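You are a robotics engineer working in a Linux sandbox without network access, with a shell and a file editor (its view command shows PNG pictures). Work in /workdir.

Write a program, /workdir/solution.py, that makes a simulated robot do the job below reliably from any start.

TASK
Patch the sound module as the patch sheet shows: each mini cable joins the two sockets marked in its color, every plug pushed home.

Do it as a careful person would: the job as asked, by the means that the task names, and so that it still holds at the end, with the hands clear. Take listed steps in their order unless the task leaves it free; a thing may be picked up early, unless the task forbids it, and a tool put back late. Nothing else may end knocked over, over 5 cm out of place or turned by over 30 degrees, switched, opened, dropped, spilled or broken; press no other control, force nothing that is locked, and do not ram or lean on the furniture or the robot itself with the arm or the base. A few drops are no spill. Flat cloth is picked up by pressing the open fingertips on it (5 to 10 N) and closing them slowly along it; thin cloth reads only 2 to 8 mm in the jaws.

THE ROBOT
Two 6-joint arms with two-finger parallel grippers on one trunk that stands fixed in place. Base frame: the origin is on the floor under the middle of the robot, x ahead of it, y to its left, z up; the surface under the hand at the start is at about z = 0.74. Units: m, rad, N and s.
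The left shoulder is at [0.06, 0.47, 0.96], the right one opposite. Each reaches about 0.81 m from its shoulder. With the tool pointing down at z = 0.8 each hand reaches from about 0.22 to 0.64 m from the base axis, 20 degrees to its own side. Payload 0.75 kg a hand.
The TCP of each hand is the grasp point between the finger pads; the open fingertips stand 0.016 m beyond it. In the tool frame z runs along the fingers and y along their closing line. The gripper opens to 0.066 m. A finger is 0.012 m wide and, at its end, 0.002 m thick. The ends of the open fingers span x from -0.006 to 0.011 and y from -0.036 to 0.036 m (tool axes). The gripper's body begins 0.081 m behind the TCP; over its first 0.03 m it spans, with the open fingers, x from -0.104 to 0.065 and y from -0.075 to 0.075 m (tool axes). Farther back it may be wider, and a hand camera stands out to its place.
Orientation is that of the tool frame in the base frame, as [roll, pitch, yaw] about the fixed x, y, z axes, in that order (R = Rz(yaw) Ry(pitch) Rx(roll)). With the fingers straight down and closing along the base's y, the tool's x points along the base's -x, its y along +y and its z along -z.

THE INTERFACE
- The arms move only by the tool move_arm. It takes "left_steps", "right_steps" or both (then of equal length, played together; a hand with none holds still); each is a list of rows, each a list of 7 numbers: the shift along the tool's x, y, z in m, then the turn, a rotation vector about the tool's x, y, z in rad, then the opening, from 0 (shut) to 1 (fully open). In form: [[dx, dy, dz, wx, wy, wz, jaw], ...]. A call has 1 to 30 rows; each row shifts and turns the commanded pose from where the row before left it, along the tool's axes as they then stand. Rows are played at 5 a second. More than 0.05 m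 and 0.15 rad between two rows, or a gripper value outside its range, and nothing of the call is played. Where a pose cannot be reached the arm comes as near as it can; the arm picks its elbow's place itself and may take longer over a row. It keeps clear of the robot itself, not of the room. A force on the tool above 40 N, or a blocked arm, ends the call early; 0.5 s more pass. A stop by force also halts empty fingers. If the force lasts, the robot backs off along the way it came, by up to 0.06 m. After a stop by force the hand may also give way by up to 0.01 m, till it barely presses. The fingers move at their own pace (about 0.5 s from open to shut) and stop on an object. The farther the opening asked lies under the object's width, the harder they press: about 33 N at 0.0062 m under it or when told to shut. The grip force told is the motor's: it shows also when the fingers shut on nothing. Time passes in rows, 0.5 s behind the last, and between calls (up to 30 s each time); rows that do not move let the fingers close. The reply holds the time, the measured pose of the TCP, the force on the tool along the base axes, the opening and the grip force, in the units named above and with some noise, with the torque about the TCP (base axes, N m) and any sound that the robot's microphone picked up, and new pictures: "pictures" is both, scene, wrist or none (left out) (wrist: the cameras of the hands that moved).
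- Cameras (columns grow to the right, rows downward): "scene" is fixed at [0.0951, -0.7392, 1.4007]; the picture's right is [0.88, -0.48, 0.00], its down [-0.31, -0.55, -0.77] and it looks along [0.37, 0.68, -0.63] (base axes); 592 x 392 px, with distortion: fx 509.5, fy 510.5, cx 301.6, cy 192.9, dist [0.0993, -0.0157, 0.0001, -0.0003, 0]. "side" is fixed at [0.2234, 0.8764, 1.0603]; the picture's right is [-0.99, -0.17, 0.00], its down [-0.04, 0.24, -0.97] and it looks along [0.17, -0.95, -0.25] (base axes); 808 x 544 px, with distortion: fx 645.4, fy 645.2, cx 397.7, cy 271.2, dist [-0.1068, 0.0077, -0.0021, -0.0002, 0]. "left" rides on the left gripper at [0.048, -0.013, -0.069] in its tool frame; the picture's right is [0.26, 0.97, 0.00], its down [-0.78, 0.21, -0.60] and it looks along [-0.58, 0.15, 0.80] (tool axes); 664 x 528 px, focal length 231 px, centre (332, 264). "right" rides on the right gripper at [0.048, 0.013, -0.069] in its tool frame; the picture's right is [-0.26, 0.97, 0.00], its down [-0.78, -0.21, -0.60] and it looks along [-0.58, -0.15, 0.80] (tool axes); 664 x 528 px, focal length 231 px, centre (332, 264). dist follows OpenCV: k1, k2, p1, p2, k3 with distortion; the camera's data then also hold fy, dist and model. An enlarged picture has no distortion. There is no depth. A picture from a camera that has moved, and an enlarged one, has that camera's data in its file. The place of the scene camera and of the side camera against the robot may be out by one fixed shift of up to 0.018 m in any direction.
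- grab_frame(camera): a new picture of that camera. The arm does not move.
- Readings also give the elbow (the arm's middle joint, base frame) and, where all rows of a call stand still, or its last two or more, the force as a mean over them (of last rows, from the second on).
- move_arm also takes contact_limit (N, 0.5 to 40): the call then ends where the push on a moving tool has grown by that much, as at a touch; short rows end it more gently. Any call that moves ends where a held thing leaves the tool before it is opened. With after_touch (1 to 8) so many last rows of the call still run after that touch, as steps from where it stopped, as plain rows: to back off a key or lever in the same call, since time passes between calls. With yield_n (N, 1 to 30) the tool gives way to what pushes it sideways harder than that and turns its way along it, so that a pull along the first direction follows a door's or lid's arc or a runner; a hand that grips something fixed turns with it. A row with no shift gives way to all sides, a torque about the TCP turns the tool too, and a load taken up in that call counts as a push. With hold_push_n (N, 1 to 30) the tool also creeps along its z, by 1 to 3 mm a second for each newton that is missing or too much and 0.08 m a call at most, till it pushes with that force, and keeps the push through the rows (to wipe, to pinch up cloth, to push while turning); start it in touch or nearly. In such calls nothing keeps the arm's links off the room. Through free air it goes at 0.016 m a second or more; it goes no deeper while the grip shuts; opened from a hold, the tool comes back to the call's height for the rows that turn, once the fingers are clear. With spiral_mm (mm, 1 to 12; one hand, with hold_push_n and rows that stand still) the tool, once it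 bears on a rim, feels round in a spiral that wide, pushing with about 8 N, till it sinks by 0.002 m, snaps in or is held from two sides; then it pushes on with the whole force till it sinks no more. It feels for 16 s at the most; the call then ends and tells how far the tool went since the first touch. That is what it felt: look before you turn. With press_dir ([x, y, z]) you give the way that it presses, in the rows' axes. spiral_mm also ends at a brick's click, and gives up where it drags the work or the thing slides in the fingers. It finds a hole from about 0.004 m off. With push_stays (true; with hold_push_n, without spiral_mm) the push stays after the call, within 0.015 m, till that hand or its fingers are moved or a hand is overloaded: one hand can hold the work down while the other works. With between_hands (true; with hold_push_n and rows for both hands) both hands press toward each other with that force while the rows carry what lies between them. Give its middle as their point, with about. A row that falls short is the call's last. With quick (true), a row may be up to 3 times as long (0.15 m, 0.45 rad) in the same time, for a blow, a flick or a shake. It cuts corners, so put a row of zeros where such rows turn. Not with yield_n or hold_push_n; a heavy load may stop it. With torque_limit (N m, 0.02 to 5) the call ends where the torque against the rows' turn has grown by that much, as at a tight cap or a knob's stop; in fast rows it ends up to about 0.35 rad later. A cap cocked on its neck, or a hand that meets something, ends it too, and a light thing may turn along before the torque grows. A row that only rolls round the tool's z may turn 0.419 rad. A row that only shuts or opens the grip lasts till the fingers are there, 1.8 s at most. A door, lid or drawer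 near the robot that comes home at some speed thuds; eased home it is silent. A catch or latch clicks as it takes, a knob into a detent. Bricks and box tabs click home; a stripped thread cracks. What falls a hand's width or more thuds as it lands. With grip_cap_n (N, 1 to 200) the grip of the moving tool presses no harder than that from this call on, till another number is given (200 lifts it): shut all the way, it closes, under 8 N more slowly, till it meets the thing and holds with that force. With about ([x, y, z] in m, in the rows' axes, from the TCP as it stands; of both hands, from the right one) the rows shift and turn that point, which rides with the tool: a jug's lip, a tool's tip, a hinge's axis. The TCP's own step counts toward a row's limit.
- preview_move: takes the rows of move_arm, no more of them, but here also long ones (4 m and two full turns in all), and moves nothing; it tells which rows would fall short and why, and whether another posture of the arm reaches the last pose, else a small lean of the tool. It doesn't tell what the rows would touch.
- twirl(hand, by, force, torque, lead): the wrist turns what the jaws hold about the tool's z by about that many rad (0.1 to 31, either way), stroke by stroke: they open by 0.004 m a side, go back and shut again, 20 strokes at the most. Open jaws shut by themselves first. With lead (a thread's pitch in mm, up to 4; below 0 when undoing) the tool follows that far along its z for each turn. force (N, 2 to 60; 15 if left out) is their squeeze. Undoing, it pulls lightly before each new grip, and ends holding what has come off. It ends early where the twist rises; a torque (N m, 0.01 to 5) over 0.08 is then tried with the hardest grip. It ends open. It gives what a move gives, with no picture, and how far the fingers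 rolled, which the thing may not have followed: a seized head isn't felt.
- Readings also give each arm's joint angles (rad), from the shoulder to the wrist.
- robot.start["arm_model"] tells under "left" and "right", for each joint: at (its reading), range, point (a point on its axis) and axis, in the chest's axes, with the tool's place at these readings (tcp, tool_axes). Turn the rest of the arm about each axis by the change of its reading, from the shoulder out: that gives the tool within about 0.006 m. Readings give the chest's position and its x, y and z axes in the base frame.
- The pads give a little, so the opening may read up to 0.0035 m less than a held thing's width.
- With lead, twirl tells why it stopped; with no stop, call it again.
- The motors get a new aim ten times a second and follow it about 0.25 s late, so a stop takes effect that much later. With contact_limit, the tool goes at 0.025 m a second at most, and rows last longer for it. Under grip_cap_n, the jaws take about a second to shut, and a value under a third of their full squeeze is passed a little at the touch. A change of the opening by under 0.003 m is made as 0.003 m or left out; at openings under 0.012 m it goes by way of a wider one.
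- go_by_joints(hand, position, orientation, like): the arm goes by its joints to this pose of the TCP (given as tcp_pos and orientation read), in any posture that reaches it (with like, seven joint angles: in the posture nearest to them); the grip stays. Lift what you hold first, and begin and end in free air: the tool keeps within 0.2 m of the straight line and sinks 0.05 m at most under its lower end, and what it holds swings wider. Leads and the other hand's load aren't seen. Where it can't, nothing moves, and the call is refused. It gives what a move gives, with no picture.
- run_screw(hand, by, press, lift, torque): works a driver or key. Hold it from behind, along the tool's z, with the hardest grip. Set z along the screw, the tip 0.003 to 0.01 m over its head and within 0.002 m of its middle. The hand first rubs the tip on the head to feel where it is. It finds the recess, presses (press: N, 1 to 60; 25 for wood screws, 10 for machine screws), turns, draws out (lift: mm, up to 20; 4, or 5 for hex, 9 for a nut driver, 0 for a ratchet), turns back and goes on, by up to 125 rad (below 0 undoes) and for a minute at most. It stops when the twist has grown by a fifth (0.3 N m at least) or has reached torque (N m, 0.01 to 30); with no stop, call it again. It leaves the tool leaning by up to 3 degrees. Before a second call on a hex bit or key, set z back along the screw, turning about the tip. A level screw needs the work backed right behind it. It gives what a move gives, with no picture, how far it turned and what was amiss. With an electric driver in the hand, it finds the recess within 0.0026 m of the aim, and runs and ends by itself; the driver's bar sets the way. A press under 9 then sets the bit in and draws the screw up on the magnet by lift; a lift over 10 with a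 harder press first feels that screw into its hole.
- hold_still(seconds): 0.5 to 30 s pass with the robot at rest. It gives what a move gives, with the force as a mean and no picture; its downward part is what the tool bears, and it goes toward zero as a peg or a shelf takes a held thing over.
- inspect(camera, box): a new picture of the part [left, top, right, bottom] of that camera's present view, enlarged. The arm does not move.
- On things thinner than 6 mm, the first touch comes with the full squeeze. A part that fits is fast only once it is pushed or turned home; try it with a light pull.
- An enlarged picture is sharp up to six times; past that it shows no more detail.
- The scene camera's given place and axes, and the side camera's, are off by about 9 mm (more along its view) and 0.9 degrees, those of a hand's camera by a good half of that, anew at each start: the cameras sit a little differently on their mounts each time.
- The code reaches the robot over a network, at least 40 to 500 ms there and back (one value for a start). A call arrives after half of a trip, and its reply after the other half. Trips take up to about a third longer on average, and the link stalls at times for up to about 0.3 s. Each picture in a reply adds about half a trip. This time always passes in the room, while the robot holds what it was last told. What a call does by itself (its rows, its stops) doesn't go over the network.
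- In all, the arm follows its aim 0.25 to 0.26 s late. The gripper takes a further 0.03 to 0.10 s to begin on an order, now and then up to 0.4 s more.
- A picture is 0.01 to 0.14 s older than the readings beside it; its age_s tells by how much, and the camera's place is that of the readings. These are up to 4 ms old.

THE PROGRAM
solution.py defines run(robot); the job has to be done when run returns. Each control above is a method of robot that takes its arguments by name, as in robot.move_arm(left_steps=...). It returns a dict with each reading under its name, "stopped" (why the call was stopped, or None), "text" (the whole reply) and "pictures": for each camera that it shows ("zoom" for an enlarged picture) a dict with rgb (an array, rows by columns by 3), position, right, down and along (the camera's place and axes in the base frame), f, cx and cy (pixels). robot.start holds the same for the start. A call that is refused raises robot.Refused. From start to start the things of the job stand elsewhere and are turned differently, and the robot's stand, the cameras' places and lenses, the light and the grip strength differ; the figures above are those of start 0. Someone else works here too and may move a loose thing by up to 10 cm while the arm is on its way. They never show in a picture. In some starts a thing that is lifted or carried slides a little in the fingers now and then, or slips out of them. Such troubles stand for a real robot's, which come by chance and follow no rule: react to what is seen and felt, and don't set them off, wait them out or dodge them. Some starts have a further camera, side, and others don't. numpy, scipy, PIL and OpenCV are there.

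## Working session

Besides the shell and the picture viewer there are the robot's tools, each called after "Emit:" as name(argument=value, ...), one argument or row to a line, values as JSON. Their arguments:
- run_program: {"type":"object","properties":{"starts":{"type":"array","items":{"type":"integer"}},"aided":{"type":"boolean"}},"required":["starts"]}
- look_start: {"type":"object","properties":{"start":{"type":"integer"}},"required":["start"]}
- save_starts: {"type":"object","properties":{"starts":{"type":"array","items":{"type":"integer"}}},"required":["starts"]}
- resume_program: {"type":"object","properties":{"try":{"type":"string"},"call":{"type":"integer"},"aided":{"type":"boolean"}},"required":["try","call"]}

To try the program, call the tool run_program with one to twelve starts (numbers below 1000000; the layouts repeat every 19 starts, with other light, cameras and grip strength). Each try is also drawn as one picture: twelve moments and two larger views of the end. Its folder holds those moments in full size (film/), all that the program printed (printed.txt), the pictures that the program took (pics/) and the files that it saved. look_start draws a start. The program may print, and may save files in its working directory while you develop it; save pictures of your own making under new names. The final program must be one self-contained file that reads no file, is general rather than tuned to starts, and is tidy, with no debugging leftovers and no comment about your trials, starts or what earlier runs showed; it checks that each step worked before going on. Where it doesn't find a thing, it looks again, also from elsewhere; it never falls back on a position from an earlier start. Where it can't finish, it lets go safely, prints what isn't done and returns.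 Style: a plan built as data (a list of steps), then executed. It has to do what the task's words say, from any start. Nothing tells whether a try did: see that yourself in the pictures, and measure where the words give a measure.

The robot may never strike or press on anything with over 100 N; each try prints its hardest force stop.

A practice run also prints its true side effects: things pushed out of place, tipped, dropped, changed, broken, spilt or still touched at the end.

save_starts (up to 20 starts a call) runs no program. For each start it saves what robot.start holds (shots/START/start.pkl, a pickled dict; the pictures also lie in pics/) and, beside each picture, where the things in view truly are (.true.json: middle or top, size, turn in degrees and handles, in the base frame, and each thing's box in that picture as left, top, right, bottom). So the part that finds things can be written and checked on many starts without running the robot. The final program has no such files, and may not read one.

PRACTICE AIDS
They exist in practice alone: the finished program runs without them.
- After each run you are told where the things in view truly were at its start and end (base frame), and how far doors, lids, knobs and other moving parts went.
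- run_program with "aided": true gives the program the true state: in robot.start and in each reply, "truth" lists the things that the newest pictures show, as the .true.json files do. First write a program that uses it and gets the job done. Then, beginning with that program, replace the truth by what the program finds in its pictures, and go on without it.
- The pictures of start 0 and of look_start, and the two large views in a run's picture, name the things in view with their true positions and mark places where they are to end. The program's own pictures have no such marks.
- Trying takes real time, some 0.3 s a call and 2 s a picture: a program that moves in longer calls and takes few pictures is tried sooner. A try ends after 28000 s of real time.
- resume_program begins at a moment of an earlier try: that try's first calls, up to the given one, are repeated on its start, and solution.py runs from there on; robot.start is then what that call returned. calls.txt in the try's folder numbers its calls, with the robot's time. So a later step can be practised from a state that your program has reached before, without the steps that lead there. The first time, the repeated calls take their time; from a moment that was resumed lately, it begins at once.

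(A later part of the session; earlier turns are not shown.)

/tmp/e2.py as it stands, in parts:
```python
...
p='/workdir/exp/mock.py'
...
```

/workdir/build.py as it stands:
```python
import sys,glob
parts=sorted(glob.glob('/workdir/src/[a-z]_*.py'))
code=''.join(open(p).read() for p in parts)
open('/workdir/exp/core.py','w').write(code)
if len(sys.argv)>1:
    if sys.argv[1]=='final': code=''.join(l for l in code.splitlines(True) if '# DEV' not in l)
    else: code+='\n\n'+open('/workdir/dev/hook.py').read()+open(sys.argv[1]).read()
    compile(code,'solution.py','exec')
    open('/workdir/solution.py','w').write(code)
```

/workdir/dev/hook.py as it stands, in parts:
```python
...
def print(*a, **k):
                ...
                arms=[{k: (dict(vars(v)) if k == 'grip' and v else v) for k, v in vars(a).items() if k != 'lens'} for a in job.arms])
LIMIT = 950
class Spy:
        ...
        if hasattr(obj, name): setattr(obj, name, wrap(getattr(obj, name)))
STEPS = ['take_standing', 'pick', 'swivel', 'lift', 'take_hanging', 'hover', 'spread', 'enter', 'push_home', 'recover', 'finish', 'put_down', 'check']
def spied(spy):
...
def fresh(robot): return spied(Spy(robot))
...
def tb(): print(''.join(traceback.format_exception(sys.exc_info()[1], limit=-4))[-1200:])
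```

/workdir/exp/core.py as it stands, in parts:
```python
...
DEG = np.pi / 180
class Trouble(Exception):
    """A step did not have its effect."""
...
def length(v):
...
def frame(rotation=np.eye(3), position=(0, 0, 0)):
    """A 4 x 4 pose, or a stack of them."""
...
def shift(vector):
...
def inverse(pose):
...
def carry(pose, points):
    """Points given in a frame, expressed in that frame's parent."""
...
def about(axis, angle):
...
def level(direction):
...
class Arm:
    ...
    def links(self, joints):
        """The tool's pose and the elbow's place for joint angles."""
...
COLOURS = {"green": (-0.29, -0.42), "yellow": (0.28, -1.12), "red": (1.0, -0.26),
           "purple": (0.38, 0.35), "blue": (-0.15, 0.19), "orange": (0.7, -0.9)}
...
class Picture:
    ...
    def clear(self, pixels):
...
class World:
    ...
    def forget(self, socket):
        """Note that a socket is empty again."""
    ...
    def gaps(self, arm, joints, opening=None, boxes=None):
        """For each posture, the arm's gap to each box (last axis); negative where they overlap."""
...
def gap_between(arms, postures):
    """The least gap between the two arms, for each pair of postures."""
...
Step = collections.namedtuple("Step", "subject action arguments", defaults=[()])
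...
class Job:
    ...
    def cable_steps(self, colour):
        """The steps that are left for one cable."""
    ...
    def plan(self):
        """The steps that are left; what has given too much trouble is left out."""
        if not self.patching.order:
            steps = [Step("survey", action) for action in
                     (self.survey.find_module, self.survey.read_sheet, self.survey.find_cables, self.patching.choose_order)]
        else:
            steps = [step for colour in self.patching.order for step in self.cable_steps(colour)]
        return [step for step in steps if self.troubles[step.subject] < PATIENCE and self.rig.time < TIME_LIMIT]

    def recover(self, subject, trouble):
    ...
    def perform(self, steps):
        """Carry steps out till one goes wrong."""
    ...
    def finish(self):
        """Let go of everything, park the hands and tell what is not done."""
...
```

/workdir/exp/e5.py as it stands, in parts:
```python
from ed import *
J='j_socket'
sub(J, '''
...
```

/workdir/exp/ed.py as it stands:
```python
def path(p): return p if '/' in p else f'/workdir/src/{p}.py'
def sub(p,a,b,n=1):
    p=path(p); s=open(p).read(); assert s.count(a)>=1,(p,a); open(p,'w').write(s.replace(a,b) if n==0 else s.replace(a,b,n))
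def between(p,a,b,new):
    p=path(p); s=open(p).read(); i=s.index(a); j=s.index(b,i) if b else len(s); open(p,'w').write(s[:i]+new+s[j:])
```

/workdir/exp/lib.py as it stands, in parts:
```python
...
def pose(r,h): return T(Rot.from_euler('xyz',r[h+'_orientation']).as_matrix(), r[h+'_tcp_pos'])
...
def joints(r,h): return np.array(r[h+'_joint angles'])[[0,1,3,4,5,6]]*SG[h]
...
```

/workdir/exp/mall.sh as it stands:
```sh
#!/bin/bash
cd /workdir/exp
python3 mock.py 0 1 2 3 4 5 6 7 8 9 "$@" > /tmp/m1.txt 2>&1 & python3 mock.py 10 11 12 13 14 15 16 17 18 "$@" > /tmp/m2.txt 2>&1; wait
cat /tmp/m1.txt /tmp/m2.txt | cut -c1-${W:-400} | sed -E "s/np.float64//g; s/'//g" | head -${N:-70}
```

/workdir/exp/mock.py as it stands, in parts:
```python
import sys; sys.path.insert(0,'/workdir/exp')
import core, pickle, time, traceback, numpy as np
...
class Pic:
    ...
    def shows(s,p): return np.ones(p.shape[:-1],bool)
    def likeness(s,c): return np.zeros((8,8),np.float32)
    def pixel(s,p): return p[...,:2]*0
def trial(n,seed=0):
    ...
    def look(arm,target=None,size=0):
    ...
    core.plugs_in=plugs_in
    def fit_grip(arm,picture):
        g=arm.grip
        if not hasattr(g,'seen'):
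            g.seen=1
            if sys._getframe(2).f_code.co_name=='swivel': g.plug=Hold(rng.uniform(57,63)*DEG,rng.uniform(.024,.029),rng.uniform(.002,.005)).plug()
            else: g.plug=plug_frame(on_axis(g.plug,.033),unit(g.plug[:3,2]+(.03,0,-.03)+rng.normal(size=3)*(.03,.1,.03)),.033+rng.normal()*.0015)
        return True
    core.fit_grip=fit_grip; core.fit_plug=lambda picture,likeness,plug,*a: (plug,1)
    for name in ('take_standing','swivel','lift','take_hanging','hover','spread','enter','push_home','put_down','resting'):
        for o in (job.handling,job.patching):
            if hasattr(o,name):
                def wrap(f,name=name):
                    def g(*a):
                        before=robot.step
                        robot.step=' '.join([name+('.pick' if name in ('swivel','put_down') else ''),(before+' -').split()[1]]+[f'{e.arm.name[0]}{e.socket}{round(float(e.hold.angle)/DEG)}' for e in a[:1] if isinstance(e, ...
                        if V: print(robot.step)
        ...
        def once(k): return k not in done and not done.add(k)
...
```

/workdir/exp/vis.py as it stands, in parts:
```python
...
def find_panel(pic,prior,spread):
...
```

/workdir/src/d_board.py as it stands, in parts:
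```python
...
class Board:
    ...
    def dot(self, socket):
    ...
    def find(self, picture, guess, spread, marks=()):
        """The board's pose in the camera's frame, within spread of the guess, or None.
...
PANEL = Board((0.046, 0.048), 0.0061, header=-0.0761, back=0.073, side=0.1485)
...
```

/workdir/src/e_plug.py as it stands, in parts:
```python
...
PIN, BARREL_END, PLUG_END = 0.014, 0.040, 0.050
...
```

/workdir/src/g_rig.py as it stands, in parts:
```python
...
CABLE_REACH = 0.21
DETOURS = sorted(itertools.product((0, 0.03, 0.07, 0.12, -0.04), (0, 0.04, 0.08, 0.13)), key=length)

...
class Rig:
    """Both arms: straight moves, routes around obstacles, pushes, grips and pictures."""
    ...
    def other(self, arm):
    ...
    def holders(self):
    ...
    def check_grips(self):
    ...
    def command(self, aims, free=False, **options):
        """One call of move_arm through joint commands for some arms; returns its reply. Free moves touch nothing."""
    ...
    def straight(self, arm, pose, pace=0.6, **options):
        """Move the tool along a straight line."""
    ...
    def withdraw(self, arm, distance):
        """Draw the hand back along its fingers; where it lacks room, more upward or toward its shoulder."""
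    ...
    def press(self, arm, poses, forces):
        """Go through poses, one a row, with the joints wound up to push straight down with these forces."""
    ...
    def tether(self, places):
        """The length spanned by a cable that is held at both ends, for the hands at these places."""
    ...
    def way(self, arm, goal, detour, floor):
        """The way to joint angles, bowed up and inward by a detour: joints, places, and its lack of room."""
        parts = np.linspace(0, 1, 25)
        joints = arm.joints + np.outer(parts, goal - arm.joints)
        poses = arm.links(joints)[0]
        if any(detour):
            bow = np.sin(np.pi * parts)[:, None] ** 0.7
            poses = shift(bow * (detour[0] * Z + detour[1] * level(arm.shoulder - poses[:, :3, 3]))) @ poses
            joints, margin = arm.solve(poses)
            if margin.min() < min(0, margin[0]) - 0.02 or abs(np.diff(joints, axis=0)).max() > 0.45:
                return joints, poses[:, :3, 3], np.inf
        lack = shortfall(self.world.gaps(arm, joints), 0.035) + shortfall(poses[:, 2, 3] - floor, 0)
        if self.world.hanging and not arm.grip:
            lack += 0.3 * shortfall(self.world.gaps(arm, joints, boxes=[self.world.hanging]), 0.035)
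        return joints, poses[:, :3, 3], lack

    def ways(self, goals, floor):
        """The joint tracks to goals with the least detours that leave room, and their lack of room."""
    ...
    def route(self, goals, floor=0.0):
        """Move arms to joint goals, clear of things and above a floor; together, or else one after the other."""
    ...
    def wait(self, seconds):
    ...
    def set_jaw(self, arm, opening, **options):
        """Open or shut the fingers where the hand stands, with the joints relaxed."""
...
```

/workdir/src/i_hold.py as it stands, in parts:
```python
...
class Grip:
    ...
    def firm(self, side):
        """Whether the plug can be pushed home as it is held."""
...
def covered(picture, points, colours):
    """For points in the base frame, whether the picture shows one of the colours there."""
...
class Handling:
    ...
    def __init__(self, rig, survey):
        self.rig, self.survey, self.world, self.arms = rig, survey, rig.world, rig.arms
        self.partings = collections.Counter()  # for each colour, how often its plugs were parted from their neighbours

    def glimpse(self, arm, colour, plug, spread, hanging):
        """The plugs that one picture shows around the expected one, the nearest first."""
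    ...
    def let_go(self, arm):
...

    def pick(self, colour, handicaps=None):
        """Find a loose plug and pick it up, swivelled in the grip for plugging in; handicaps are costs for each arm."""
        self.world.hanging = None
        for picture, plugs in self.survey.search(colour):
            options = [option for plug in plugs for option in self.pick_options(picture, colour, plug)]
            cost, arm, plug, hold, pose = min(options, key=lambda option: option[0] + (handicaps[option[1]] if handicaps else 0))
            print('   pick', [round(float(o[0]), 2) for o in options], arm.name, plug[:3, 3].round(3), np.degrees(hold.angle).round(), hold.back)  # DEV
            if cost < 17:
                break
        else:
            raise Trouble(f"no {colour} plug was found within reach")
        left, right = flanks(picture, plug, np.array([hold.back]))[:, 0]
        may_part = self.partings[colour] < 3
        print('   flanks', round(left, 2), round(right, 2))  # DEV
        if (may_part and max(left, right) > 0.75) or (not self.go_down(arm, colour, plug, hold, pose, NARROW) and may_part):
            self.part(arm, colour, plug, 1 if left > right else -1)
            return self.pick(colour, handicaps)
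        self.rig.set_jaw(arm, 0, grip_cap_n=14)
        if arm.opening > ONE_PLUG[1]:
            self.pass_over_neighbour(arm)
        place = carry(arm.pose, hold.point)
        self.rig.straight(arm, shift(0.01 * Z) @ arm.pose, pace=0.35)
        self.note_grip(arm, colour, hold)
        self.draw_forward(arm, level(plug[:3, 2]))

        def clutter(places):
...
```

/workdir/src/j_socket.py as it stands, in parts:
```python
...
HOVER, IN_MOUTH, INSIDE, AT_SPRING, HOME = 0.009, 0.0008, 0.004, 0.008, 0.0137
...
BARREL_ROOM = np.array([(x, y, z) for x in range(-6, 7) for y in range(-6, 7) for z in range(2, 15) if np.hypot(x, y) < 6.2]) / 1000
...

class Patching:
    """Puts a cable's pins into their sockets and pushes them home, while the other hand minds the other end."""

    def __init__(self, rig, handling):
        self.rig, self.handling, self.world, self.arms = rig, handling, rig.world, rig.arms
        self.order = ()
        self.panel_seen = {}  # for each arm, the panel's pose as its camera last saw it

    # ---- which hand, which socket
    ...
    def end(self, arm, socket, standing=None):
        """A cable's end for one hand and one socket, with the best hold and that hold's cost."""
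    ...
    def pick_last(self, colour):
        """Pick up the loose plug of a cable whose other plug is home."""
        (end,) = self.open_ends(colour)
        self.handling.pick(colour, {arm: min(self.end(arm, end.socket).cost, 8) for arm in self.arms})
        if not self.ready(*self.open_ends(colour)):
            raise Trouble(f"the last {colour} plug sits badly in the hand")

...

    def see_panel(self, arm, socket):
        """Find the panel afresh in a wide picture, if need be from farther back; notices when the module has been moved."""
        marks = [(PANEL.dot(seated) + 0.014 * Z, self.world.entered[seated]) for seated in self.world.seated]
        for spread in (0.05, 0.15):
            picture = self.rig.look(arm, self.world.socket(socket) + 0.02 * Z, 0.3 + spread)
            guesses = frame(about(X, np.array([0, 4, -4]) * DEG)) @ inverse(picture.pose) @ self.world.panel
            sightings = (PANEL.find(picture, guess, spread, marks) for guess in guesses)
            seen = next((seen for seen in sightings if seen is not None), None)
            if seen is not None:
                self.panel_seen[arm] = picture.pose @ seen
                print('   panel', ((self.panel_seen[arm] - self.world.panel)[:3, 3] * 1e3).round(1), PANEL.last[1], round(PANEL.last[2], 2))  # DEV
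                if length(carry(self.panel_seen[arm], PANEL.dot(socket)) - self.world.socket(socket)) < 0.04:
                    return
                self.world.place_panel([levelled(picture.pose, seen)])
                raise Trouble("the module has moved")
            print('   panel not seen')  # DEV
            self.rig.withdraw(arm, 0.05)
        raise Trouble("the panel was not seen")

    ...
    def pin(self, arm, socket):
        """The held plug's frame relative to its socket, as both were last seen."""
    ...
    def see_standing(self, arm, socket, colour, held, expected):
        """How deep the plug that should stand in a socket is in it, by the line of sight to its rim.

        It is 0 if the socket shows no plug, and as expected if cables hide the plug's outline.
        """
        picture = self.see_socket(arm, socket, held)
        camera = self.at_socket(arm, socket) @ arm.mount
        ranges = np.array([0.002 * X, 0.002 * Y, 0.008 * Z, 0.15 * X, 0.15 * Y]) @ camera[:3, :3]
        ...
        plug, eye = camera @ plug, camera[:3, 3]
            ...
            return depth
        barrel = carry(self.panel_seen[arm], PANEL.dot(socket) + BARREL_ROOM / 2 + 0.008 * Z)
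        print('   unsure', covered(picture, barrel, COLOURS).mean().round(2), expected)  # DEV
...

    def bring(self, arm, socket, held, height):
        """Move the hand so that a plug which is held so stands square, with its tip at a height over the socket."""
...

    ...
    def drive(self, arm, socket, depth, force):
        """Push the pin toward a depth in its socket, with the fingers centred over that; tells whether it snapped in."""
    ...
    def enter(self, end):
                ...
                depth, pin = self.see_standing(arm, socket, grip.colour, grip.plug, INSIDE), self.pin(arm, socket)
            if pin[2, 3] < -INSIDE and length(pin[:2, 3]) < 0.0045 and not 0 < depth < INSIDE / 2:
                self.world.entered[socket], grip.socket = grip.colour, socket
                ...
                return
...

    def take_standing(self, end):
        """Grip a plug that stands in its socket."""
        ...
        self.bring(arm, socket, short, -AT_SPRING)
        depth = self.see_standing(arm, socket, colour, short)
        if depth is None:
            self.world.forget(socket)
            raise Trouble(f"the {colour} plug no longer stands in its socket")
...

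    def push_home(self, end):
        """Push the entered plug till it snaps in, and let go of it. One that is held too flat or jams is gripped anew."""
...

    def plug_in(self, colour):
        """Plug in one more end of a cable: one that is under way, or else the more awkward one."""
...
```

```bash
cd /workdir/exp && cat > e6.py <<'EOF'
from ed import *
J='j_socket'
sub(J, "and not 0 < depth < INSIDE / 2:", "and depth > INSIDE / 2:")
sub(J, '''        depth = self.see_standing(arm, socket, colour, short)
        if depth is None:
''', '''        depth = self.see_standing(arm, socket, colour, short, AT_SPRING)
        if depth <= 0:
''')
between(J, "    def push_home(self, end):", "    def plug_in(", '''    def pull(self, arm):
        """Pull the held plug straight up, and relax where it has got to."""
        self.rig.press(arm, shift(np.outer(np.linspace(0.002, 0.008, 6), Z)) @ arm.pose, -24 * np.array([0.3, 0.6, 0.8, 1, 1, 1]))
        self.rig.set_jaw(arm, 0)
        print('   pulled', arm.force)  # DEV

    def push_home(self, end):
        """Push the entered plug till it snaps in, and let go of it.

        One that is held too flat or jams is gripped anew; one that keeps jamming has a cable under it and is pulled out.
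        """
        arm, socket = end.arm, end.socket
        colour = self.world.entered[socket]
        if arm.grip and not arm.grip.firm(arm.side):
            if self.pin(arm, socket)[2, 3] > 0.001 - AT_SPRING:
                self.drive(arm, socket, AT_SPRING, 5)
            self.handling.let_go(arm)
        for force in (30, 34, 37, None):
            if not arm.grip:
                self.take_standing(end)
            snapped = self.drive(arm, socket, PIN, force) if force else self.pull(arm)
            expected = min(-self.pin(arm, socket)[2, 3], HOME - 0.002)
            depth = PIN if snapped else self.see_standing(arm, socket, colour, arm.grip.plug, expected)
            if depth < INSIDE / 2:
                arm.grip.socket = None
                self.world.forget(socket)
                raise Trouble(f"the {colour} plug has left its socket")
            if depth > HOME:
                self.world.seated.add(socket)
                self.see_standing(arm, socket, colour, arm.grip.plug, PIN)  # DEV
                self.handling.let_go(arm)
                self.rig.withdraw(arm, 0.03)
                return self.rig.straight(arm, shift(0.07 * Z) @ arm.pose)
            if depth > 1.5 * INSIDE:
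                self.handling.let_go(arm)
        raise Trouble(f"the {colour} plug did not go home")

''')
sub('/workdir/exp/mock.py', "core.fit_grip=fit_grip;", "core.fit_grip=lambda arm,picture: (fit_grip(arm,picture),setattr(arm.grip,'unseen',0))[0];")
sub('/workdir/exp/mock.py', "if sys._getframe(2).f_code.co_name=='swivel'", "if sys._getframe(3).f_code.co_name=='swivel'")
EOF
python3 e6.py; cd ..; python3 build.py; exp/mall.sh
```

```text
0 seated 12 t 660 cpu 13 {} gyrpbo
     {table: (-0.01, swivel.pick green, (left, [play, straight, swivel], 0, 2, [-0.18, 0.82, 1.65, -1.17, 0.92, -0.87])), plugs: (-0.005, take_standing orange r(1, 5)48, (right, [set_jaw, shut, take_standing], 0, 1, [0.53, 0.59, 1.84, 1.58, 0.48, -2.07]))}
    ! red: there is no clear way for the hands
1 seated 12 t 663 cpu 13 {red: 1} gypbro
     {margin: (-0.037, take_standing purple l(0, 1)48, (left, [play, straight, bring], 2, 3, [-1.16, 0.64, 1.76, 1.88, 0.21, -2.08])), table: (-0.008, swivel.pick purple, (left, [play, straight, swivel], 0, 2, [-0.55, 0.75, 1.82, -0.78, 1.19, -0.53])), plugs: (-0.009, enter red r(2, 4)48, (right, [nudge, peck, enter], 6, 10, [0.28, 0.69, 1.86, 1.43, 1.06, -2.35]
2 seated 12 t 635 cpu 12 {} gyrpbo
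     {table: (-0.008, swivel.pick yellow, (left, [play, straight, swivel], 0, 2, [0.15, 0.79, 1.71, -0.28, 1.43, -0.22])), plugs: (-0.006, take_standing red r(2, 4)48, (right, [set_jaw, shut, take_standing], 0, 1, [1.0, 0.7, 1.61, -1.37, 0.46, 1.8]))}
3 seated 12 t 638 cpu 12 {} gyrpbo
     {table: (-0.009, swivel.pick orange, (right, [play, straight, swivel], 0, 2, [0.06, 0.88, 1.51, 0.24, 1.56, 0.22])), plugs: (-0.006, take_standing red r(2, 4)48, (right, [set_jaw, shut, take_standing], 0, 1, [0.82, 0.9, 1.2, -0.98, 0.48, 1.3]))}
4 seated 12 t 642 cpu 13 {} gyrpbo
     {table: (-0.009, swivel.pick green, (left, [play, straight, swivel], 0, 2, [-0.1, 0.89, 1.48, -0.78, 1.29, -0.71])), module: (-0.001, push_home green l(1, 1)48, (left, [set_jaw, let_go, push_home], 0, 1, [-1.06, 0.64, 1.98, 1.95, 0.82, -2.56])), plugs: (-0.006, take_standing red r(2, 4)48, (right, [set_jaw, shut, take_standing], 0, 1, [0.95, 0.7, 1.6, -1.37
5 seated 12 t 650 cpu 13 {} gyrpbo
     {table: (-0.01, swivel.pick green, (left, [play, straight, swivel], 0, 2, [0.0, 0.91, 1.45, -0.72, 1.35, -0.67])), plugs: (-0.006, take_standing red r(2, 4)48, (right, [set_jaw, shut, take_standing], 0, 1, [0.87, 1.0, 0.98, -0.73, 0.47, 0.96]))}
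6 seated 12 t 647 cpu 12 {} gyrpbo
     {table: (-0.009, swivel.pick green, (left, [play, straight, swivel], 0, 2, [-0.24, 0.81, 1.68, -0.9, 1.15, -0.69])), plugs: (-0.005, take_standing orange r(1, 5)48, (right, [set_jaw, shut, take_standing], 0, 1, [0.49, 0.61, 1.8, 1.51, 0.5, -2.02]))}
7 seated 12 t 633 cpu 13 {} gyrpbo
     {table: (-0.009, swivel.pick orange, (right, [play, straight, swivel], 0, 2, [0.06, 0.88, 1.5, 0.24, 1.56, 0.22])), plugs: (-0.006, take_standing red r(2, 4)48, (right, [set_jaw, shut, take_standing], 0, 1, [0.86, 1.02, 0.95, -0.77, 0.53, 1.05]))}
8 seated 12 t 635 cpu 13 {} gyrpbo
     {table: (0.004, swivel.pick green, (left, [play, straight, swivel], 0, 2, [-0.41, 0.88, 1.45, -0.94, 1.15, -0.9])), plugs: (-0.006, take_standing yellow l(1, 0)48, (left, [set_jaw, shut, take_standing], 0, 1, [-1.12, 0.66, 1.7, 1.4, 0.54, -1.92]))}
9 seated 12 t 671 cpu 13 {} gbyrpo
     {margin: (-0.038, enter purple l(0, 1)48, (left, [nudge, peck, enter], 6, 10, [-0.52, 0.44, 2.56, -2.12, 1.0, 2.99])), table: (-0.008, swivel.pick blue, (right, [play, straight, swivel], 0, 2, [0.58, 0.79, 1.73, 0.96, 1.09, 0.69])), plugs: (-0.005, take_standing red r(2, 4)48, (right, [set_jaw, shut, take_standing], 0, 1, [1.17, 0.69, 1.62, -1.38, 0.46, 1.8
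{find_module: 3, read_sheet: 3, find_cables: 4, pick_up: 73, swivel.pick: 75, lift: 69, take_hanging: 88, spread: 33, take_ends: 5, hover: 90, enter: 105, push_home: 92, take_standing: 29, finish: 3}
10 seated 12 t 657 cpu 13 {} gyrpbo
     {table: (-0.009, swivel.pick blue, (right, [play, straight, swivel], 0, 2, [0.64, 0.92, 1.42, 0.63, 1.43, 0.6])), module: (-0.003, push_home green l(1, 1)48, (left, [set_jaw, let_go, push_home], 0, 1, [-1.0, 0.6, 2.1, 1.89, 0.9, -2.62])), plugs: (-0.006, take_standing purple l(0, 1)48, (left, [set_jaw, shut, take_standing], 0, 1, [-1.07, 0.54, 1.95, 1.18, 0
11 seated 12 t 615 cpu 13 {} gyrpbo
     {plugs: (-0.006, take_standing red r(2, 4)48, (right, [set_jaw, shut, take_standing], 0, 1, [0.95, 0.55, 1.93, -1.76, 0.43, 2.19]))}
12 seated 12 t 658 cpu 12 {} gyrpbo
     {margin: (-0.073, push_home blue l(0, 4)55, (left, [press, drive, push_home], 6, 7, [-1.12, 1.24, 0.62, 0.81, 0.52, -1.01])), table: (-0.009, swivel.pick purple, (left, [play, straight, swivel], 0, 2, [-0.21, 0.83, 1.64, -1.03, 1.05, -0.8])), plugs: (-0.005, take_standing orange r(1, 5)48, (right, [set_jaw, shut, take_standing], 0, 1, [0.31, 0.51, 2.01, 1.6
13 seated 12 t 646 cpu 12 {} gyrpbo
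     {table: (-0.01, swivel.pick purple, (left, [play, straight, swivel], 0, 2, [0.11, 0.92, 1.43, -0.81, 1.28, -0.76])), module: (-0.002, push_home red r(2, 4)48, (right, [set_jaw, let_go, push_home], 0, 1, [0.94, 0.83, 1.55, -1.99, 0.57, 2.33])), plugs: (-0.006, take_standing red r(2, 4)48, (right, [set_jaw, shut, take_standing], 0, 1, [0.9, 0.8, 1.39, -1.16, 
14 seated 12 t 662 cpu 13 {} gyrpbo
     {table: (-0.01, swivel.pick green, (left, [play, straight, swivel], 0, 2, [-0.28, 0.92, 1.43, -1.01, 1.07, -0.94])), module: (-0.0, push_home green l(1, 1)48, (left, [set_jaw, let_go, push_home], 0, 1, [-1.0, 0.8, 1.6, 1.85, 0.66, -2.29])), plugs: (-0.005, take_standing orange r(1, 5)48, (right, [set_jaw, shut, take_standing], 0, 1, [0.44, 0.59, 1.85, 1.52,
15 seated 12 t 651 cpu 13 {} gyrpbo
     {table: (-0.007, swivel.pick purple, (left, [play, straight, swivel], 0, 2, [-0.19, 0.77, 1.78, -0.33, 1.38, -0.25])), plugs: (-0.006, take_standing red r(2, 4)48, (right, [set_jaw, shut, take_standing], 0, 1, [1.05, 0.7, 1.62, -1.36, 0.49, 1.82]))}
16 seated 12 t 649 cpu 13 {} gyrpbo
     {table: (-0.009, swivel.pick blue, (right, [play, straight, swivel], 0, 2, [0.16, 0.85, 1.59, 0.99, 1.09, 0.8])), plugs: (-0.005, take_standing blue r(2, 5)48, (right, [set_jaw, shut, take_standing], 0, 1, [0.5, 0.68, 1.66, 1.38, 0.51, -1.87]))}
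17 seated 12 t 664 cpu 13 {} gyrpbo
     {table: (-0.009, swivel.pick yellow, (left, [play, straight, swivel], 0, 2, [0.04, 0.89, 1.49, 0.03, 1.59, 0.03])), module: (-0.001, push_home green l(1, 1)48, (left, [set_jaw, let_go, push_home], 0, 1, [-1.02, 0.56, 2.18, 1.89, 0.91, -2.67])), plugs: (-0.006, take_standing green r(1, 2)48, (right, [set_jaw, shut, take_standing], 0, 1, [1.17, 1.12, 0.75, -0
18 seated 12 t 659 cpu 13 {} gyrpbo
     {table: (-0.009, swivel.pick purple, (left, [play, straight, swivel], 0, 2, [-0.15, 0.88, 1.5, -0.81, 1.26, -0.73])), plugs: (-0.005, take_standing orange r(1, 5)48, (right, [set_jaw, shut, take_standing], 0, 1, [0.43, 0.53, 1.96, 1.62, 0.54, -2.2]))}
{find_module: 2, read_sheet: 2, find_cables: 4, pick_up: 71, swivel.pick: 75, lift: 78, take_hanging: 85, spread: 35, take_ends: 5, hover: 73, enter: 102, push_home: 95, take_standing: 29, finish: 3}
```

```bash
cd /workdir && mkdir -p /tmp/old && cat src_031/[a-z]_*.py > /tmp/old/core.py && sed -e "s#sys.path.insert(0,'/workdir/exp')#sys.path.insert(0,'/tmp/old')#" exp/mock.py > /tmp/old/mock.py && cd /tmp/old && python3 mock.py 0 1 12 | cut -c1-700; cd /workdir/exp; python3 mock.py 1 12 | cut -c1-700
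```

```text
0 seated 12 t 660 cpu 11 {} gyrpbo
     {'table': (-0.01, 'swivel.pick green', ('left', ['play', 'straight', 'swivel'], 0, 2, [-0.18, 0.82, 1.65, -1.17, 0.92, -0.87])), 'plugs': (-0.006, 'take_standing purple l(0, 1)48', ('left', ['set_jaw', 'shut', 'take_standing'], 0, 1, [-1.04, 0.6, 1.82, 1.5, 0.54, -2.05]))}
    ! red: there is no clear way for the hands
1 seated 12 t 670 cpu 12 {'red': 1} gypbro
     {'margin': (-0.038, 'take_standing purple l(0, 1)48', ('left', ['play', 'straight', 'bring'], 2, 3, [-1.16, 0.64, 1.76, 1.88, 0.21, -2.08])), 'table': (-0.008, 'swivel.pick purple', ('left', ['play', 'straight', 'swivel'], 0, 2, [-0.55, 0.75, 1.82, -0.78, 1.19, -0.53])), 'plugs': (-0.01, 'enter red r(2, 4)48', ('right', ['nudge', 'peck', 'enter'], 0, 10, [0.28, 0.71, 1.78, 1.33, 1.12, -2.37]))}
12 seated 12 t 654 cpu 11 {} gyrpbo
     {'margin': (-0.074, 'push_home blue l(0, 4)55', ('left', ['press', 'drive', 'push_home'], 2, 7, [-1.12, 1.24, 0.62, 0.81, 0.52, -1.01])), 'table': (-0.009, 'swivel.pick purple', ('left', ['play', 'straight', 'swivel'], 0, 2, [-0.21, 0.83, 1.64, -1.03, 1.05, -0.8])), 'plugs': (-0.005, 'take_standing orange r(1, 5)48', ('right', ['set_jaw', 'shut', 'take_standing'], 0, 1, [0.31, 0.51, 2.01, 1.63, 0.56, -2.24]))}
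{'find_module': 3, 'read_sheet': 2, 'find_cables': 4, 'pick_up': 70, 'swivel.pick': 67, 'lift': 77, 'take_hanging': 88, 'spread': 31, 'take_ends': 5, 'hover': 70, 'enter': 102, 'push_home': 98, 'take_standing': 34, 'finish': 3}
    ! red: there is no clear way for the hands
1 seated 12 t 663 cpu 12 {'red': 1} gypbro
     {'margin': (-0.037, 'take_standing purple l(0, 1)48', ('left', ['play', 'straight', 'bring'], 2, 3, [-1.16, 0.64, 1.76, 1.88, 0.21, -2.08])), 'table': (-0.008, 'swivel.pick purple', ('left', ['play', 'straight', 'swivel'], 0, 2, [-0.55, 0.75, 1.82, -0.78, 1.19, -0.53])), 'plugs': (-0.009, 'enter red r(2, 4)48', ('right', ['nudge', 'peck', 'enter'], 6, 10, [0.28, 0.69, 1.86, 1.43, 1.06, -2.35]))}
12 seated 12 t 658 cpu 12 {} gyrpbo
     {'margin': (-0.073, 'push_home blue l(0, 4)55', ('left', ['press', 'drive', 'push_home'], 6, 7, [-1.12, 1.24, 0.62, 0.81, 0.52, -1.01])), 'table': (-0.009, 'swivel.pick purple', ('left', ['play', 'straight', 'swivel'], 0, 2, [-0.21, 0.83, 1.64, -1.03, 1.05, -0.8])), 'plugs': (-0.005, 'take_standing orange r(1, 5)48', ('right', ['set_jaw', 'shut', 'take_standing'], 0, 1, [0.31, 0.51, 2.01, 1.63, 0.56, -2.24]))}
{'find_module': 3, 'read_sheet': 2, 'find_cables': 4, 'pick_up': 70, 'swivel.pick': 67, 'lift': 77, 'take_hanging': 87, 'spread': 35, 'take_ends': 5, 'hover': 71, 'enter': 102, 'push_home': 98, 'take_standing': 34, 'finish': 3}
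```

```bash
cd /workdir/exp && cat > e7.py <<'EOF'
from ed import *
J='j_socket'
between(J, "    def see_panel(", "            if seen is not None:\n                self.panel_seen[arm] = picture.pose @ seen\n                print('   panel'", '''    def find_panel(self, picture, spread):
        """The panel's pose in the camera, or None; the plugs that are home help to tell the columns apart."""
        marks = [(PANEL.dot(seated) + 0.014 * Z, self.world.entered[seated]) for seated in self.world.seated]
        guesses = frame(about(X, np.array([0, 4, -4]) * DEG)) @ inverse(picture.pose) @ self.world.panel
        sightings = (PANEL.find(picture, guess, spread, marks) for guess in guesses)
        return next((seen for seen in sightings if seen is not None), None)

    def see_panel(self, arm, socket):
        """Find the panel afresh in a wide picture, if need be from farther back; notices when the module has been moved."""
        for spread in (0.05, 0.15):
            picture = self.rig.look(arm, self.world.socket(socket) + 0.02 * Z, 0.3 + spread)
            seen = self.find_panel(picture, spread)
''')
between(J, "        barrel = carry(self.panel_seen[arm], PANEL.dot(socket) + BARREL_ROOM / 2", "    def bring(", '''        print('   unsure', bareness(picture, self.panel_seen[arm], socket).round(2), expected)  # DEV
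        return expected if bareness(picture, self.panel_seen[arm], socket) < 0.6 else 0

''')
sub(J, '''class Patching:''', '''def bareness(picture, panel, socket):
    """How much of the place of a socket's plug is in plain view and shows neither a plug nor a cable."""
    barrel = carry(panel, PANEL.dot(socket) + BARREL_ROOM / 2 + 0.008 * Z)
    pixels = picture.pixel(carry(inverse(picture.pose), barrel))
    return np.mean(picture.shows(pixels) & picture.clear(pixels) & ~covered(picture, barrel, COLOURS))


class Patching:''')
sub(J, '''        self.order = ()
''', '''        self.order = ()
        self.looked_over = None  # the sockets that were full when the patch was last looked over
''')
open(path(J),'a').write('''
    def look_over(self):
        """Look at the patch with both hands: a socket that both see bare has lost its plug again."""
        self.rig.route({arm: arm.home for arm in self.arms})
        bare = set(self.world.seated)
        for arm in self.arms:
            picture = self.rig.look(arm, self.world.panel[:3, 3], 0.36)
            seen = self.find_panel(picture, 0.05)
            print('   over', seen is not None and [float(bareness(picture, picture.pose @ seen, s).round(2)) for s in sorted(self.world.seated)], PANEL.last[1:])  # DEV
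            bare = {socket for socket in bare if seen is not None and bareness(picture, picture.pose @ seen, socket) > 0.9}
        for socket in bare:
            self.world.forget(socket)
        self.looked_over = set(self.world.seated)
''')
sub('k_job', '''            steps = [step for colour in self.patching.order for step in self.cable_steps(colour)]
''', '''            steps = [step for colour in self.patching.order for step in self.cable_steps(colour)]
            steps += [Step("check", self.patching.look_over)] * (self.patching.looked_over != self.world.seated)
''')
sub('/workdir/exp/mock.py', "    def pixel(s,p)", "    def clear(s,p): return np.zeros(p.shape[:-1],bool)\n    def pixel(s,p)")
sub('/workdir/dev/hook.py', "'put_down', 'check']", "'put_down', 'look_over', 'part']")
sub('/workdir/dev/hook.py', "LIMIT = 950", "LIMIT = 1150")
EOF
python3 e7.py; cd ..; python3 build.py; W=250 exp/mall.sh -f | grep -v "^     {"
```

```text
    ! green: the green cable slipped out of the right hand
    ! yellow: fault bad last
    ! red: fault restart
0 seated 12 t 860 cpu 15 {green: 1, yellow: 1, red: 4} gyrpbo
    ! yellow: the yellow cable slipped out of the right hand
    ! purple: fault restart
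    ! red: there is no clear way for the hands
    ! red: fault bad last
1 seated 12 t 862 cpu 16 {yellow: 1, purple: 4, red: 2} gypbro
    ! red: the red cable slipped out of the left hand
    ! purple: fault bad last
    ! blue: fault restart
2 seated 12 t 820 cpu 15 {red: 1, purple: 1, blue: 4} gyrpbo
    ! purple: the purple cable slipped out of the right hand
    ! blue: fault bad last
    ! orange: fault restart
3 seated 12 t 862 cpu 16 {purple: 1, blue: 1, orange: 4} gyrpbo
    ! green: fault restart
    ! blue: the blue cable slipped out of the left hand
    ! blue: the left hand cannot reach a free place on the table
    ! blue: the left hand cannot reach a free place on the table
    ! blue: the left hand cannot reach a free place on the table
    ! blue: the left hand cannot reach a free place on the table
    ! blue: the left hand cannot reach a free place on the table
    ! blue: the left hand cannot reach a free place on the table
    ! blue: the left hand cannot reach a free place on the table
    ! blue: the left hand cannot reach a free place on the table
    ! blue: the left hand cannot reach a free place on the table
    ! blue: the left hand cannot reach a free place on the table
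    ! blue: the left hand cannot reach a free place on the table
    ! orange: fault bad last
    ! Not done: the blue cable is not patched.
4 seated 11 t 1011 cpu 23 {green: 4, blue: 12, orange: 1} gyrpbo
    ! green: fault bad last
    ! yellow: fault restart
    ! orange: the orange cable slipped out of the left hand
5 seated 12 t 847 cpu 15 {green: 1, yellow: 4, orange: 1} gyrpbo
    ! green: the green cable slipped out of the right hand
    ! yellow: fault bad last
    ! red: fault restart
6 seated 12 t 846 cpu 15 {green: 1, yellow: 1, red: 4} gyrpbo
    ! yellow: the yellow cable slipped out of the right hand
    ! red: fault bad last
    ! purple: fault restart
7 seated 12 t 849 cpu 15 {yellow: 1, red: 1, purple: 4} gyrpbo
    ! red: the red cable slipped out of the left hand
    ! purple: fault bad last
    ! blue: fault restart
8 seated 12 t 842 cpu 15 {red: 1, purple: 1, blue: 4} gyrpbo
    ! blue: fault bad last
    ! purple: the purple cable slipped out of the right hand
    ! orange: fault restart
9 seated 12 t 842 cpu 15 {blue: 1, purple: 1, orange: 4} gbyrpo
{find_module: 3, read_sheet: 3, find_cables: 4, pick_up: 86, swivel.pick: 101, lift: 85, take_hanging: 123, spread: 45, take_ends: 6, hover: 91, enter: 102, push_home: 97, take_standing: 33, plug_in: 9, put_down.pick: 21
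    ! green: fault restart
    ! blue: the blue cable slipped out of the left hand
    ! orange: fault bad last
10 seated 12 t 851 cpu 15 {green: 4, blue: 1, orange: 1} gyrpbo
    ! green: fault bad last
```

```bash
cd /workdir/exp && cat > e8.py <<'EOF'
from ed import *
sub('i_hold', '''        self.partings = collections.Counter()  # for each colour, how often its plugs were parted from their neighbours
''', '''        self.partings = collections.Counter()  # for each colour, how often its plugs were parted from their neighbours
        self.picks = collections.Counter()  # for each colour and arm, how often that arm has gone for it
''')
sub('i_hold', '''key=lambda option: option[0] + (handicaps[option[1]] if handicaps else 0))''', '''key=lambda option: option[0] + handicap(option[1]) + 3 * self.picks[colour, option[1]])''')
sub('i_hold', '''    def pick(self, colour, handicaps=None):
        """Find a loose plug and pick it up, swivelled in the grip for plugging in; handicaps are costs for each arm."""''', '''    def pick(self, colour, handicap=lambda arm: 0):
        """Find a loose plug and pick it up, swivelled in the grip for plugging in; handicap is a cost for either arm."""''')
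sub('i_hold', '''            return self.pick(colour, handicaps)
''', '''            return self.pick(colour, handicap)
        self.picks[colour, arm] += 1
''')
sub('j_socket', "self.handling.pick(colour, {arm: min(self.end(arm, end.socket).cost, 8) for arm in self.arms})", "self.handling.pick(colour, lambda arm: min(self.end(arm, end.socket).cost, 8))")
EOF
python3 e8.py; cd ..; python3 build.py; cd exp; python3 mock.py 4 15 -f | cut -c1-200 | grep -v "^     {"; cd ..
cat > dev/d2.py <<'EOF'
def run(robot):
    global LIMIT
    number = int(os.getcwd().split('start')[-1])
    job = fresh(robot); P, H, rig = job.patching, job.handling, job.rig
    if number >= 1000:
        LIMIT = 400
        kind, first = {1000: ('last', 'green red'), 1001: ('last', 'yellow blue'), 1002: ('last', 'red orange'), 1003: ('last', 'purple green'), 1004: ('last', 'blue yellow'), 1005: ('last', 'orange purple'),
                       1010: ('none', 'purple'), 1029: ('none', 'purple'), 1006: ('hang', 'green yellow'), 1007: ('hang', 'red blue'), 1008: ('pull', 'green yellow red'), 1009: ('pull', 'orange blue purple')}[number]
        done = set(); once = lambda k: k not in done and not done.add(k)
        def choose_order(): P.order = tuple(first.split())
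        P.choose_order = choose_order
        plug_in, come_round, drive = P.plug_in, H.come_round, P.drive
        def drop(arm):
            print('   INJECTED drop'); rig.command({arm: np.array([arm.joints + arm.lead] * 2)}); g = arm.grip; arm.grip = None; rig.set_jaw(arm, 0.04); rig.wait(1); rig.set_jaw(arm, 0); arm.grip = g; rig.check_grips()
        def my_plug_in(c):
            if kind == 'last' and set(job.world.wiring[c]) & job.world.seated and once(c): drop(rig.holders()[0])
            return plug_in(c)
        def my_come_round(arm, c, *a):
            if kind == 'hang' and once(c): drop(rig.other(arm))
            return come_round(arm, c, *a)
        def my_drive(arm, socket, depth, force):
            if kind == 'pull' and force >= 30 and once(socket):
                print('   INJECTED pull'); drive(arm, socket, 0.011, 12); P.see_standing(arm, socket, arm.grip.colour, arm.grip.plug, 0.01); return P.pull(arm)
            return drive(arm, socket, depth, force)
        P.plug_in, H.come_round, P.drive = my_plug_in, my_come_round, my_drive
    try:
        while (plan := job.plan()) and job.troubles.total() < 16:
            job.perform(plan)
        job.finish()
    except Exception: tb()
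EOF
python3 build.py dev/d2.py; cp -r src src_032; python3 -c "print(1010%19,1029%19)"; ls runs | tail -2
```

```text
    ! green: fault restart
    ! blue: the blue cable slipped out of the left hand
    ! blue: the left hand cannot reach a free place on the table
    ! blue: the left hand cannot reach a free place on the table
    ! blue: the left hand cannot reach a free place on the table
    ! blue: the left hand cannot reach a free place on the table
    ! blue: the left hand cannot reach a free place on the table
    ! orange: fault bad last
4 seated 12 t 963 cpu 18 {'green': 4, 'blue': 6, 'orange': 1} gyrpbo
    ! purple: the purple cable slipped out of the right hand
    ! blue: fault bad last
    ! orange: fault restart
    ! orange: there is no clear way for the hands
    ! orange: there is no clear way for the hands
    ! orange: there is no clear way for the hands
    ! orange: there is no clear way for the hands
15 seated 12 t 924 cpu 17 {'purple': 1, 'blue': 1, 'orange': 8} gyrpbo
{'find_module': 2, 'read_sheet': 2, 'find_cables': 4, 'pick_up': 94, 'swivel.pick': 118, 'lift': 104, 'take_hanging': 136, 'spread': 52, 'take_ends': 6, 'hover': 80, 'enter': 102, 'push_home': 97, 'ta
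3 3
031_start46
031_start47
```

```bash
cd /workdir/exp; python3 mock.py 15 -f -v | cut -c1-170 | grep -n -B12 -A3 "no clear way" | head -70; python3 mock.py 1 -v | cut -c1-170 | grep -n -B6 -A6 "no clear way"
```

```text
403-take_ends orange 
404-take_hanging orange
405-   approach 20 -28 0.051 [ 0.51  0.04  1.68  0.95  1.26 -0.91] [ 0.315 -0.02   0.973] [ 0. -0. -1.]
406-   approach 0 -35 0.052 [ 0.64 -0.13  2.07  1.14  0.73 -0.83] [ 0.331 -0.049  0.974] [ 0.06  0.02 -1.  ]
407-   home [-57.3   0.   52.9] 0.0 [ 0.06  0.02 -1.  ] [0 0 0]
408-   home [-16.3   0.1  14.6] 0.0 [ 0.06  0.02 -1.  ] [0 0 0]
409-   home [ 0.  0. -0.] 0.0 [ 0.06  0.02 -1.  ] [0 0 0]
410-   shut 0.0095 [0 0 0]
411-spread orange
412-plug_in orange 
413-hover orange l(0, 2)48
414-   hover 11.86 [-1.1   0.52  2.26  2.61  0.73 -2.93]
415:orange: there is no clear way for the hands
416-plug_in orange 
417-hover orange l(0, 2)48
418-   hover 11.86 [-1.1   0.52  2.26  2.61  0.73 -2.93]
419:orange: there is no clear way for the hands
420-plug_in orange 
421-hover orange l(0, 2)48
422-   hover 11.86 [-1.1   0.52  2.26  2.61  0.73 -2.93]
423:orange: there is no clear way for the hands
424-plug_in orange 
425-hover orange l(0, 2)48
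426-   hover 11.86 [-1.1   0.52  2.26  2.61  0.73 -2.93]
427:orange: there is no clear way for the hands
428-put_down.pick orange
429-spread orange
430-lift orange
281-   home [0. 0. 0.] 0.0 [-0.15 -0.04 -0.99] [0 0 0]
282-   shut 0.0095 [0 0 0]
283-spread red
284-plug_in red 
285-hover red r(2, 4)48
286-   hover 11.92 [ 0.28  0.68  1.85  1.42  1.06 -2.45]
287:red: there is no clear way for the hands
288-plug_in red 
289-hover red r(2, 4)48
290-   hover 11.92 [ 0.28  0.68  1.85  1.42  1.06 -2.45]
291-   panel [ 0.6 -0.1  0. ] 0 0
292-enter red r(2, 4)48
293-   pin [ 0.  0. 30.] [0. 0.] 0 0 [0 0 0] 0
```

```bash
cd /workdir/exp; grep -c "no clear way" ../runs/03[01]_*/out.txt | grep -v ":0"; cat > t93.py <<'EOF'
import sys; sys.argv+=['-f']
import mock; from mock import *
route=Rig.route; n=[0]
def r(self,goals,floor=0.0):
    try: return route(self,goals,floor)
    except Trouble:
        n[0]+=1
        if n[0]<3:
            for a in self.arms: print(a.name,a.joints.round(2),goals.get(a),a.pose[:3,3],a.links(goals[a])[0][:3,3] if a in goals else '')
            tr,lack=self.ways(goals,floor); T=[tr[a] for a in self.arms]; print('lack',lack)
            print('between',gap_between(self.arms,T).round(3)); print('span',self.tether([a.links(t)[0][:,:3,3] for a,t in zip(self.arms,T)]).round(3))
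            for a,t in zip(self.arms,T): print(self.world.gaps(a,t).min(1).round(3))
        raise
Rig.route=r
trial(int(sys.argv[1]))
EOF
python3 t93.py 15 | cut -c1-250; python3 t93.py 1 | cut -c1-250
```

```text
    ! purple: the purple cable slipped out of the right hand
    ! blue: fault bad last
    ! orange: fault restart
left [-0.8  -0.24  2.07 -0.91  0.47  1.08] [-1.272  0.211  2.349  2.193  0.619 -2.602] [0.312 0.109 1.09 ] [0.277 0.085 0.891]
right [ 1.11 -0.18  1.91 -0.55  0.64  0.7 ] [ 0.612  0.345  1.871  1.135  0.932 -1.171] [ 0.313 -0.102  1.093] [ 0.347 -0.091  0.916]
lack 0.06877256654505123
between [0.19  0.196 0.204 0.2   0.196 0.193 0.191 0.19  0.19  0.19  0.191 0.192 0.194 0.195 0.197 0.2   0.203 0.207 0.212 0.206 0.193 0.18  0.169 0.163]
span [0.214 0.22  0.226 0.234 0.241 0.249 0.256 0.263 0.269 0.274 0.277 0.279 0.279 0.277 0.274 0.268 0.261 0.251 0.24  0.229 0.216 0.205 0.196 0.191]
[0.171 0.167 0.163 0.16  0.145 0.13  0.117 0.106 0.098 0.09  0.083 0.078 0.073 0.069 0.066 0.062 0.059 0.056 0.055 0.055 0.056 0.057 0.048 0.039]
[0.193 0.189 0.185 0.181 0.169 0.157 0.146 0.137 0.128 0.121 0.115 0.11  0.106 0.102 0.098 0.095 0.093 0.09  0.087 0.086 0.084 0.084 0.086 0.091]
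    ! orange: there is no clear way for the hands
left [-0.8  -0.24  2.07 -0.91  0.47  1.08] [-1.272  0.211  2.349  2.193  0.619 -2.602] [0.312 0.109 1.09 ] [0.277 0.085 0.891]
right [ 1.11 -0.18  1.91 -0.55  0.64  0.7 ] [ 0.556  0.457  1.777  1.191  1.161 -1.41 ] [ 0.313 -0.102  1.093] [ 0.347 -0.091  0.916]
lack 0.07553740313038712
between [0.191 0.198 0.204 0.197 0.192 0.189 0.187 0.185 0.185 0.185 0.186 0.187 0.188 0.19  0.192 0.194 0.198 0.202 0.208 0.208 0.196 0.182 0.17  0.164]
span [0.215 0.222 0.229 0.238 0.246 0.254 0.262 0.27  0.276 0.281 0.284 0.286 0.286 0.284 0.28  0.273 0.265 0.255 0.243 0.23  0.217 0.205 0.196 0.191]
[0.175 0.173 0.172 0.17  0.165 0.153 0.142 0.132 0.124 0.117 0.111 0.105 0.101 0.096 0.092 0.088 0.083 0.079 0.076 0.073 0.071 0.067 0.054 0.039]
[0.197 0.195 0.193 0.191 0.188 0.178 0.169 0.16  0.153 0.146 0.14  0.135 0.13  0.124 0.12  0.115 0.11  0.106 0.102 0.098 0.095 0.092 0.091 0.09 ]
    ! orange: there is no clear way for the hands
    ! orange: there is no clear way for the hands
    ! orange: there is no clear way for the hands
15 seated 12 t 924 cpu 19 {'purple': 1, 'blue': 1, 'orange': 8} gyrpbo
     {'table': (-0.009, 'swivel.pick orange', ('right', ['play', 'straight', 'swivel'], 0, 2, [0.06, 0.88, 1.5, 0.24, 1.56, 0.22])), 'module': (-0.001, 'pick_last purple ', ('right', ['set_jaw', 'pick', 'pick_last'], 0, 1, [1.01, 0.65, 1.5, 0.06, 0.9
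    ! yellow: the yellow cable slipped out of the right hand
    ! purple: fault restart
left [-1.12 -0.19  1.91  0.53  0.67 -0.77] [-0.783  0.639  1.206 -0.448  0.871 -0.025] [0.308 0.102 1.092] [ 0.44  -0.002  0.916]
right [ 1.17 -0.25  2.1  -1.05  0.48  1.22] [ 0.324  0.365  2.086  1.414  1.058 -2.352] [ 0.303 -0.106  1.09 ] [ 0.38  -0.181  0.895]
lack 0.03635526578254078
between [0.18  0.179 0.178 0.179 0.179 0.173 0.169 0.165 0.159 0.155 0.151 0.147 0.145 0.143 0.143 0.144 0.147 0.151 0.156 0.163 0.172 0.172 0.165 0.162]
span [0.212 0.217 0.223 0.228 0.232 0.236 0.24  0.243 0.245 0.246 0.246 0.246 0.244 0.242 0.239 0.235 0.23  0.224 0.218 0.211 0.204 0.198 0.192 0.19 ]
[0.197 0.195 0.193 0.191 0.19  0.18  0.169 0.159 0.149 0.139 0.13  0.122 0.114 0.107 0.101 0.096 0.092 0.089 0.087 0.086 0.086 0.087 0.088 0.093]
[0.182 0.185 0.186 0.187 0.187 0.181 0.169 0.157 0.147 0.138 0.129 0.121 0.113 0.107 0.101 0.095 0.09  0.084 0.079 0.074 0.07  0.066 0.061 0.048]
    ! red: there is no clear way for the hands
    ! red: fault bad last
1 seated 12 t 862 cpu 16 {'yellow': 1, 'purple': 4, 'red': 2} gypbro
     {'table': (-0.011, 'swivel.pick red', ('left', ['play', 'straight', 'swivel'], 0, 2, [-0.53, 0.99, 1.27, -0.85, 1.28, -0.89])), 'deck': (0.008, 'swivel.pick yellow', ('right', ['play', 'route', 'r'], 19, 25, [1.27, 0.94, 1.12, -0.68, 0.55, -1.99
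```

```bash
cd /workdir/exp && cat > e9.py <<'EOF'
from ed import *
sub('g_rig', "DETOURS = sorted(itertools.product((0, 0.03, 0.07, 0.12, -0.04), (0, 0.04, 0.08, 0.13)), key=length)",
 "# How far a way may be bowed up, bowed inward, and drawn toward the straight line.\nDETOURS = sorted(itertools.product((0, 0.03, 0.07, 0.12, -0.04), (0, 0.04, 0.08, 0.13), (0, 0.06)), key=length)")
sub('g_rig', '''        """The way to joint angles, bowed up and inward by a detour: joints, places, and its lack of room."""''', '''        """The way to joint angles with a detour: its joints, its places, and its lack of room."""''')
sub('g_rig', '''            bow = np.sin(np.pi * parts)[:, None] ** 0.7
            poses = shift(bow * (detour[0] * Z + detour[1] * level(arm.shoulder - poses[:, :3, 3]))) @ poses
''', '''            up, inward, straighter = detour
            places = poses[:, :3, 3]
            bow = np.sin(np.pi * parts)[:, None] ** 0.7 * (up * Z + inward * level(arm.shoulder - places))
            swing = places - np.linspace(places[0], places[-1], len(parts))
            poses = shift(bow - swing * min(1, straighter / (length(swing).max() + 1e-9))) @ poses
''')
EOF
python3 e9.py; cd ..; python3 build.py; W=200 N=200 exp/mall.sh -f | grep -v -E "^     \{|fault|slipped"
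```

```text
0 seated 12 t 874 cpu 15 {green: 1, yellow: 1, red: 4} gyrpbo
1 seated 12 t 855 cpu 15 {yellow: 1, purple: 4, red: 1} gypbro
2 seated 12 t 817 cpu 15 {red: 1, purple: 1, blue: 4} gyrpbo
3 seated 12 t 863 cpu 16 {purple: 1, blue: 1, orange: 4} gyrpbo
    ! blue: the left hand cannot reach a free place on the table
    ! blue: the left hand cannot reach a free place on the table
    ! blue: the left hand cannot reach a free place on the table
    ! blue: the left hand cannot reach a free place on the table
    ! blue: the left hand cannot reach a free place on the table
4 seated 12 t 960 cpu 21 {green: 4, blue: 6, orange: 1} gyrpbo
5 seated 12 t 847 cpu 15 {green: 1, yellow: 4, orange: 1} gyrpbo
6 seated 12 t 845 cpu 15 {green: 1, yellow: 1, red: 4} gyrpbo
7 seated 12 t 855 cpu 16 {yellow: 1, red: 1, purple: 4} gyrpbo
8 seated 12 t 842 cpu 16 {red: 1, purple: 1, blue: 4} gyrpbo
    ! blue: the left hand cannot reach a free place on the table
9 seated 12 t 866 cpu 16 {blue: 2, purple: 1, orange: 4} gbyrpo
{find_module: 3, read_sheet: 3, find_cables: 4, pick_up: 86, swivel.pick: 105, lift: 88, take_hanging: 124, spread: 45, take_ends: 6, hover: 84, enter: 102, push_home: 97, tak
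10 seated 12 t 851 cpu 15 {green: 4, blue: 1, orange: 1} gyrpbo
    ! orange: the left hand cannot reach a free place on the table
    ! orange: the left hand cannot reach a free place on the table
11 seated 12 t 883 cpu 17 {green: 1, yellow: 4, orange: 3} gyrpbo
12 seated 12 t 854 cpu 15 {green: 1, yellow: 1, red: 4} gyrpbo
13 seated 12 t 855 cpu 16 {yellow: 1, red: 1, purple: 4} gyrpbo
14 seated 12 t 870 cpu 17 {red: 1, purple: 1, blue: 4} gyrpbo
15 seated 12 t 834 cpu 17 {purple: 1, blue: 1, orange: 4} gyrpbo
16 seated 12 t 862 cpu 16 {green: 4, blue: 1, orange: 1} gyrpbo
17 seated 12 t 860 cpu 15 {green: 1, yellow: 4, orange: 1} gyrpbo
18 seated 12 t 862 cpu 16 {green: 1, yellow: 1, red: 4} gyrpbo
{find_module: 2, read_sheet: 2, find_cables: 4, pick_up: 85, swivel.pick: 113, lift: 97, take_hanging: 118, spread: 45, take_ends: 6, hover: 80, enter: 102, push_home: 98, tak
```

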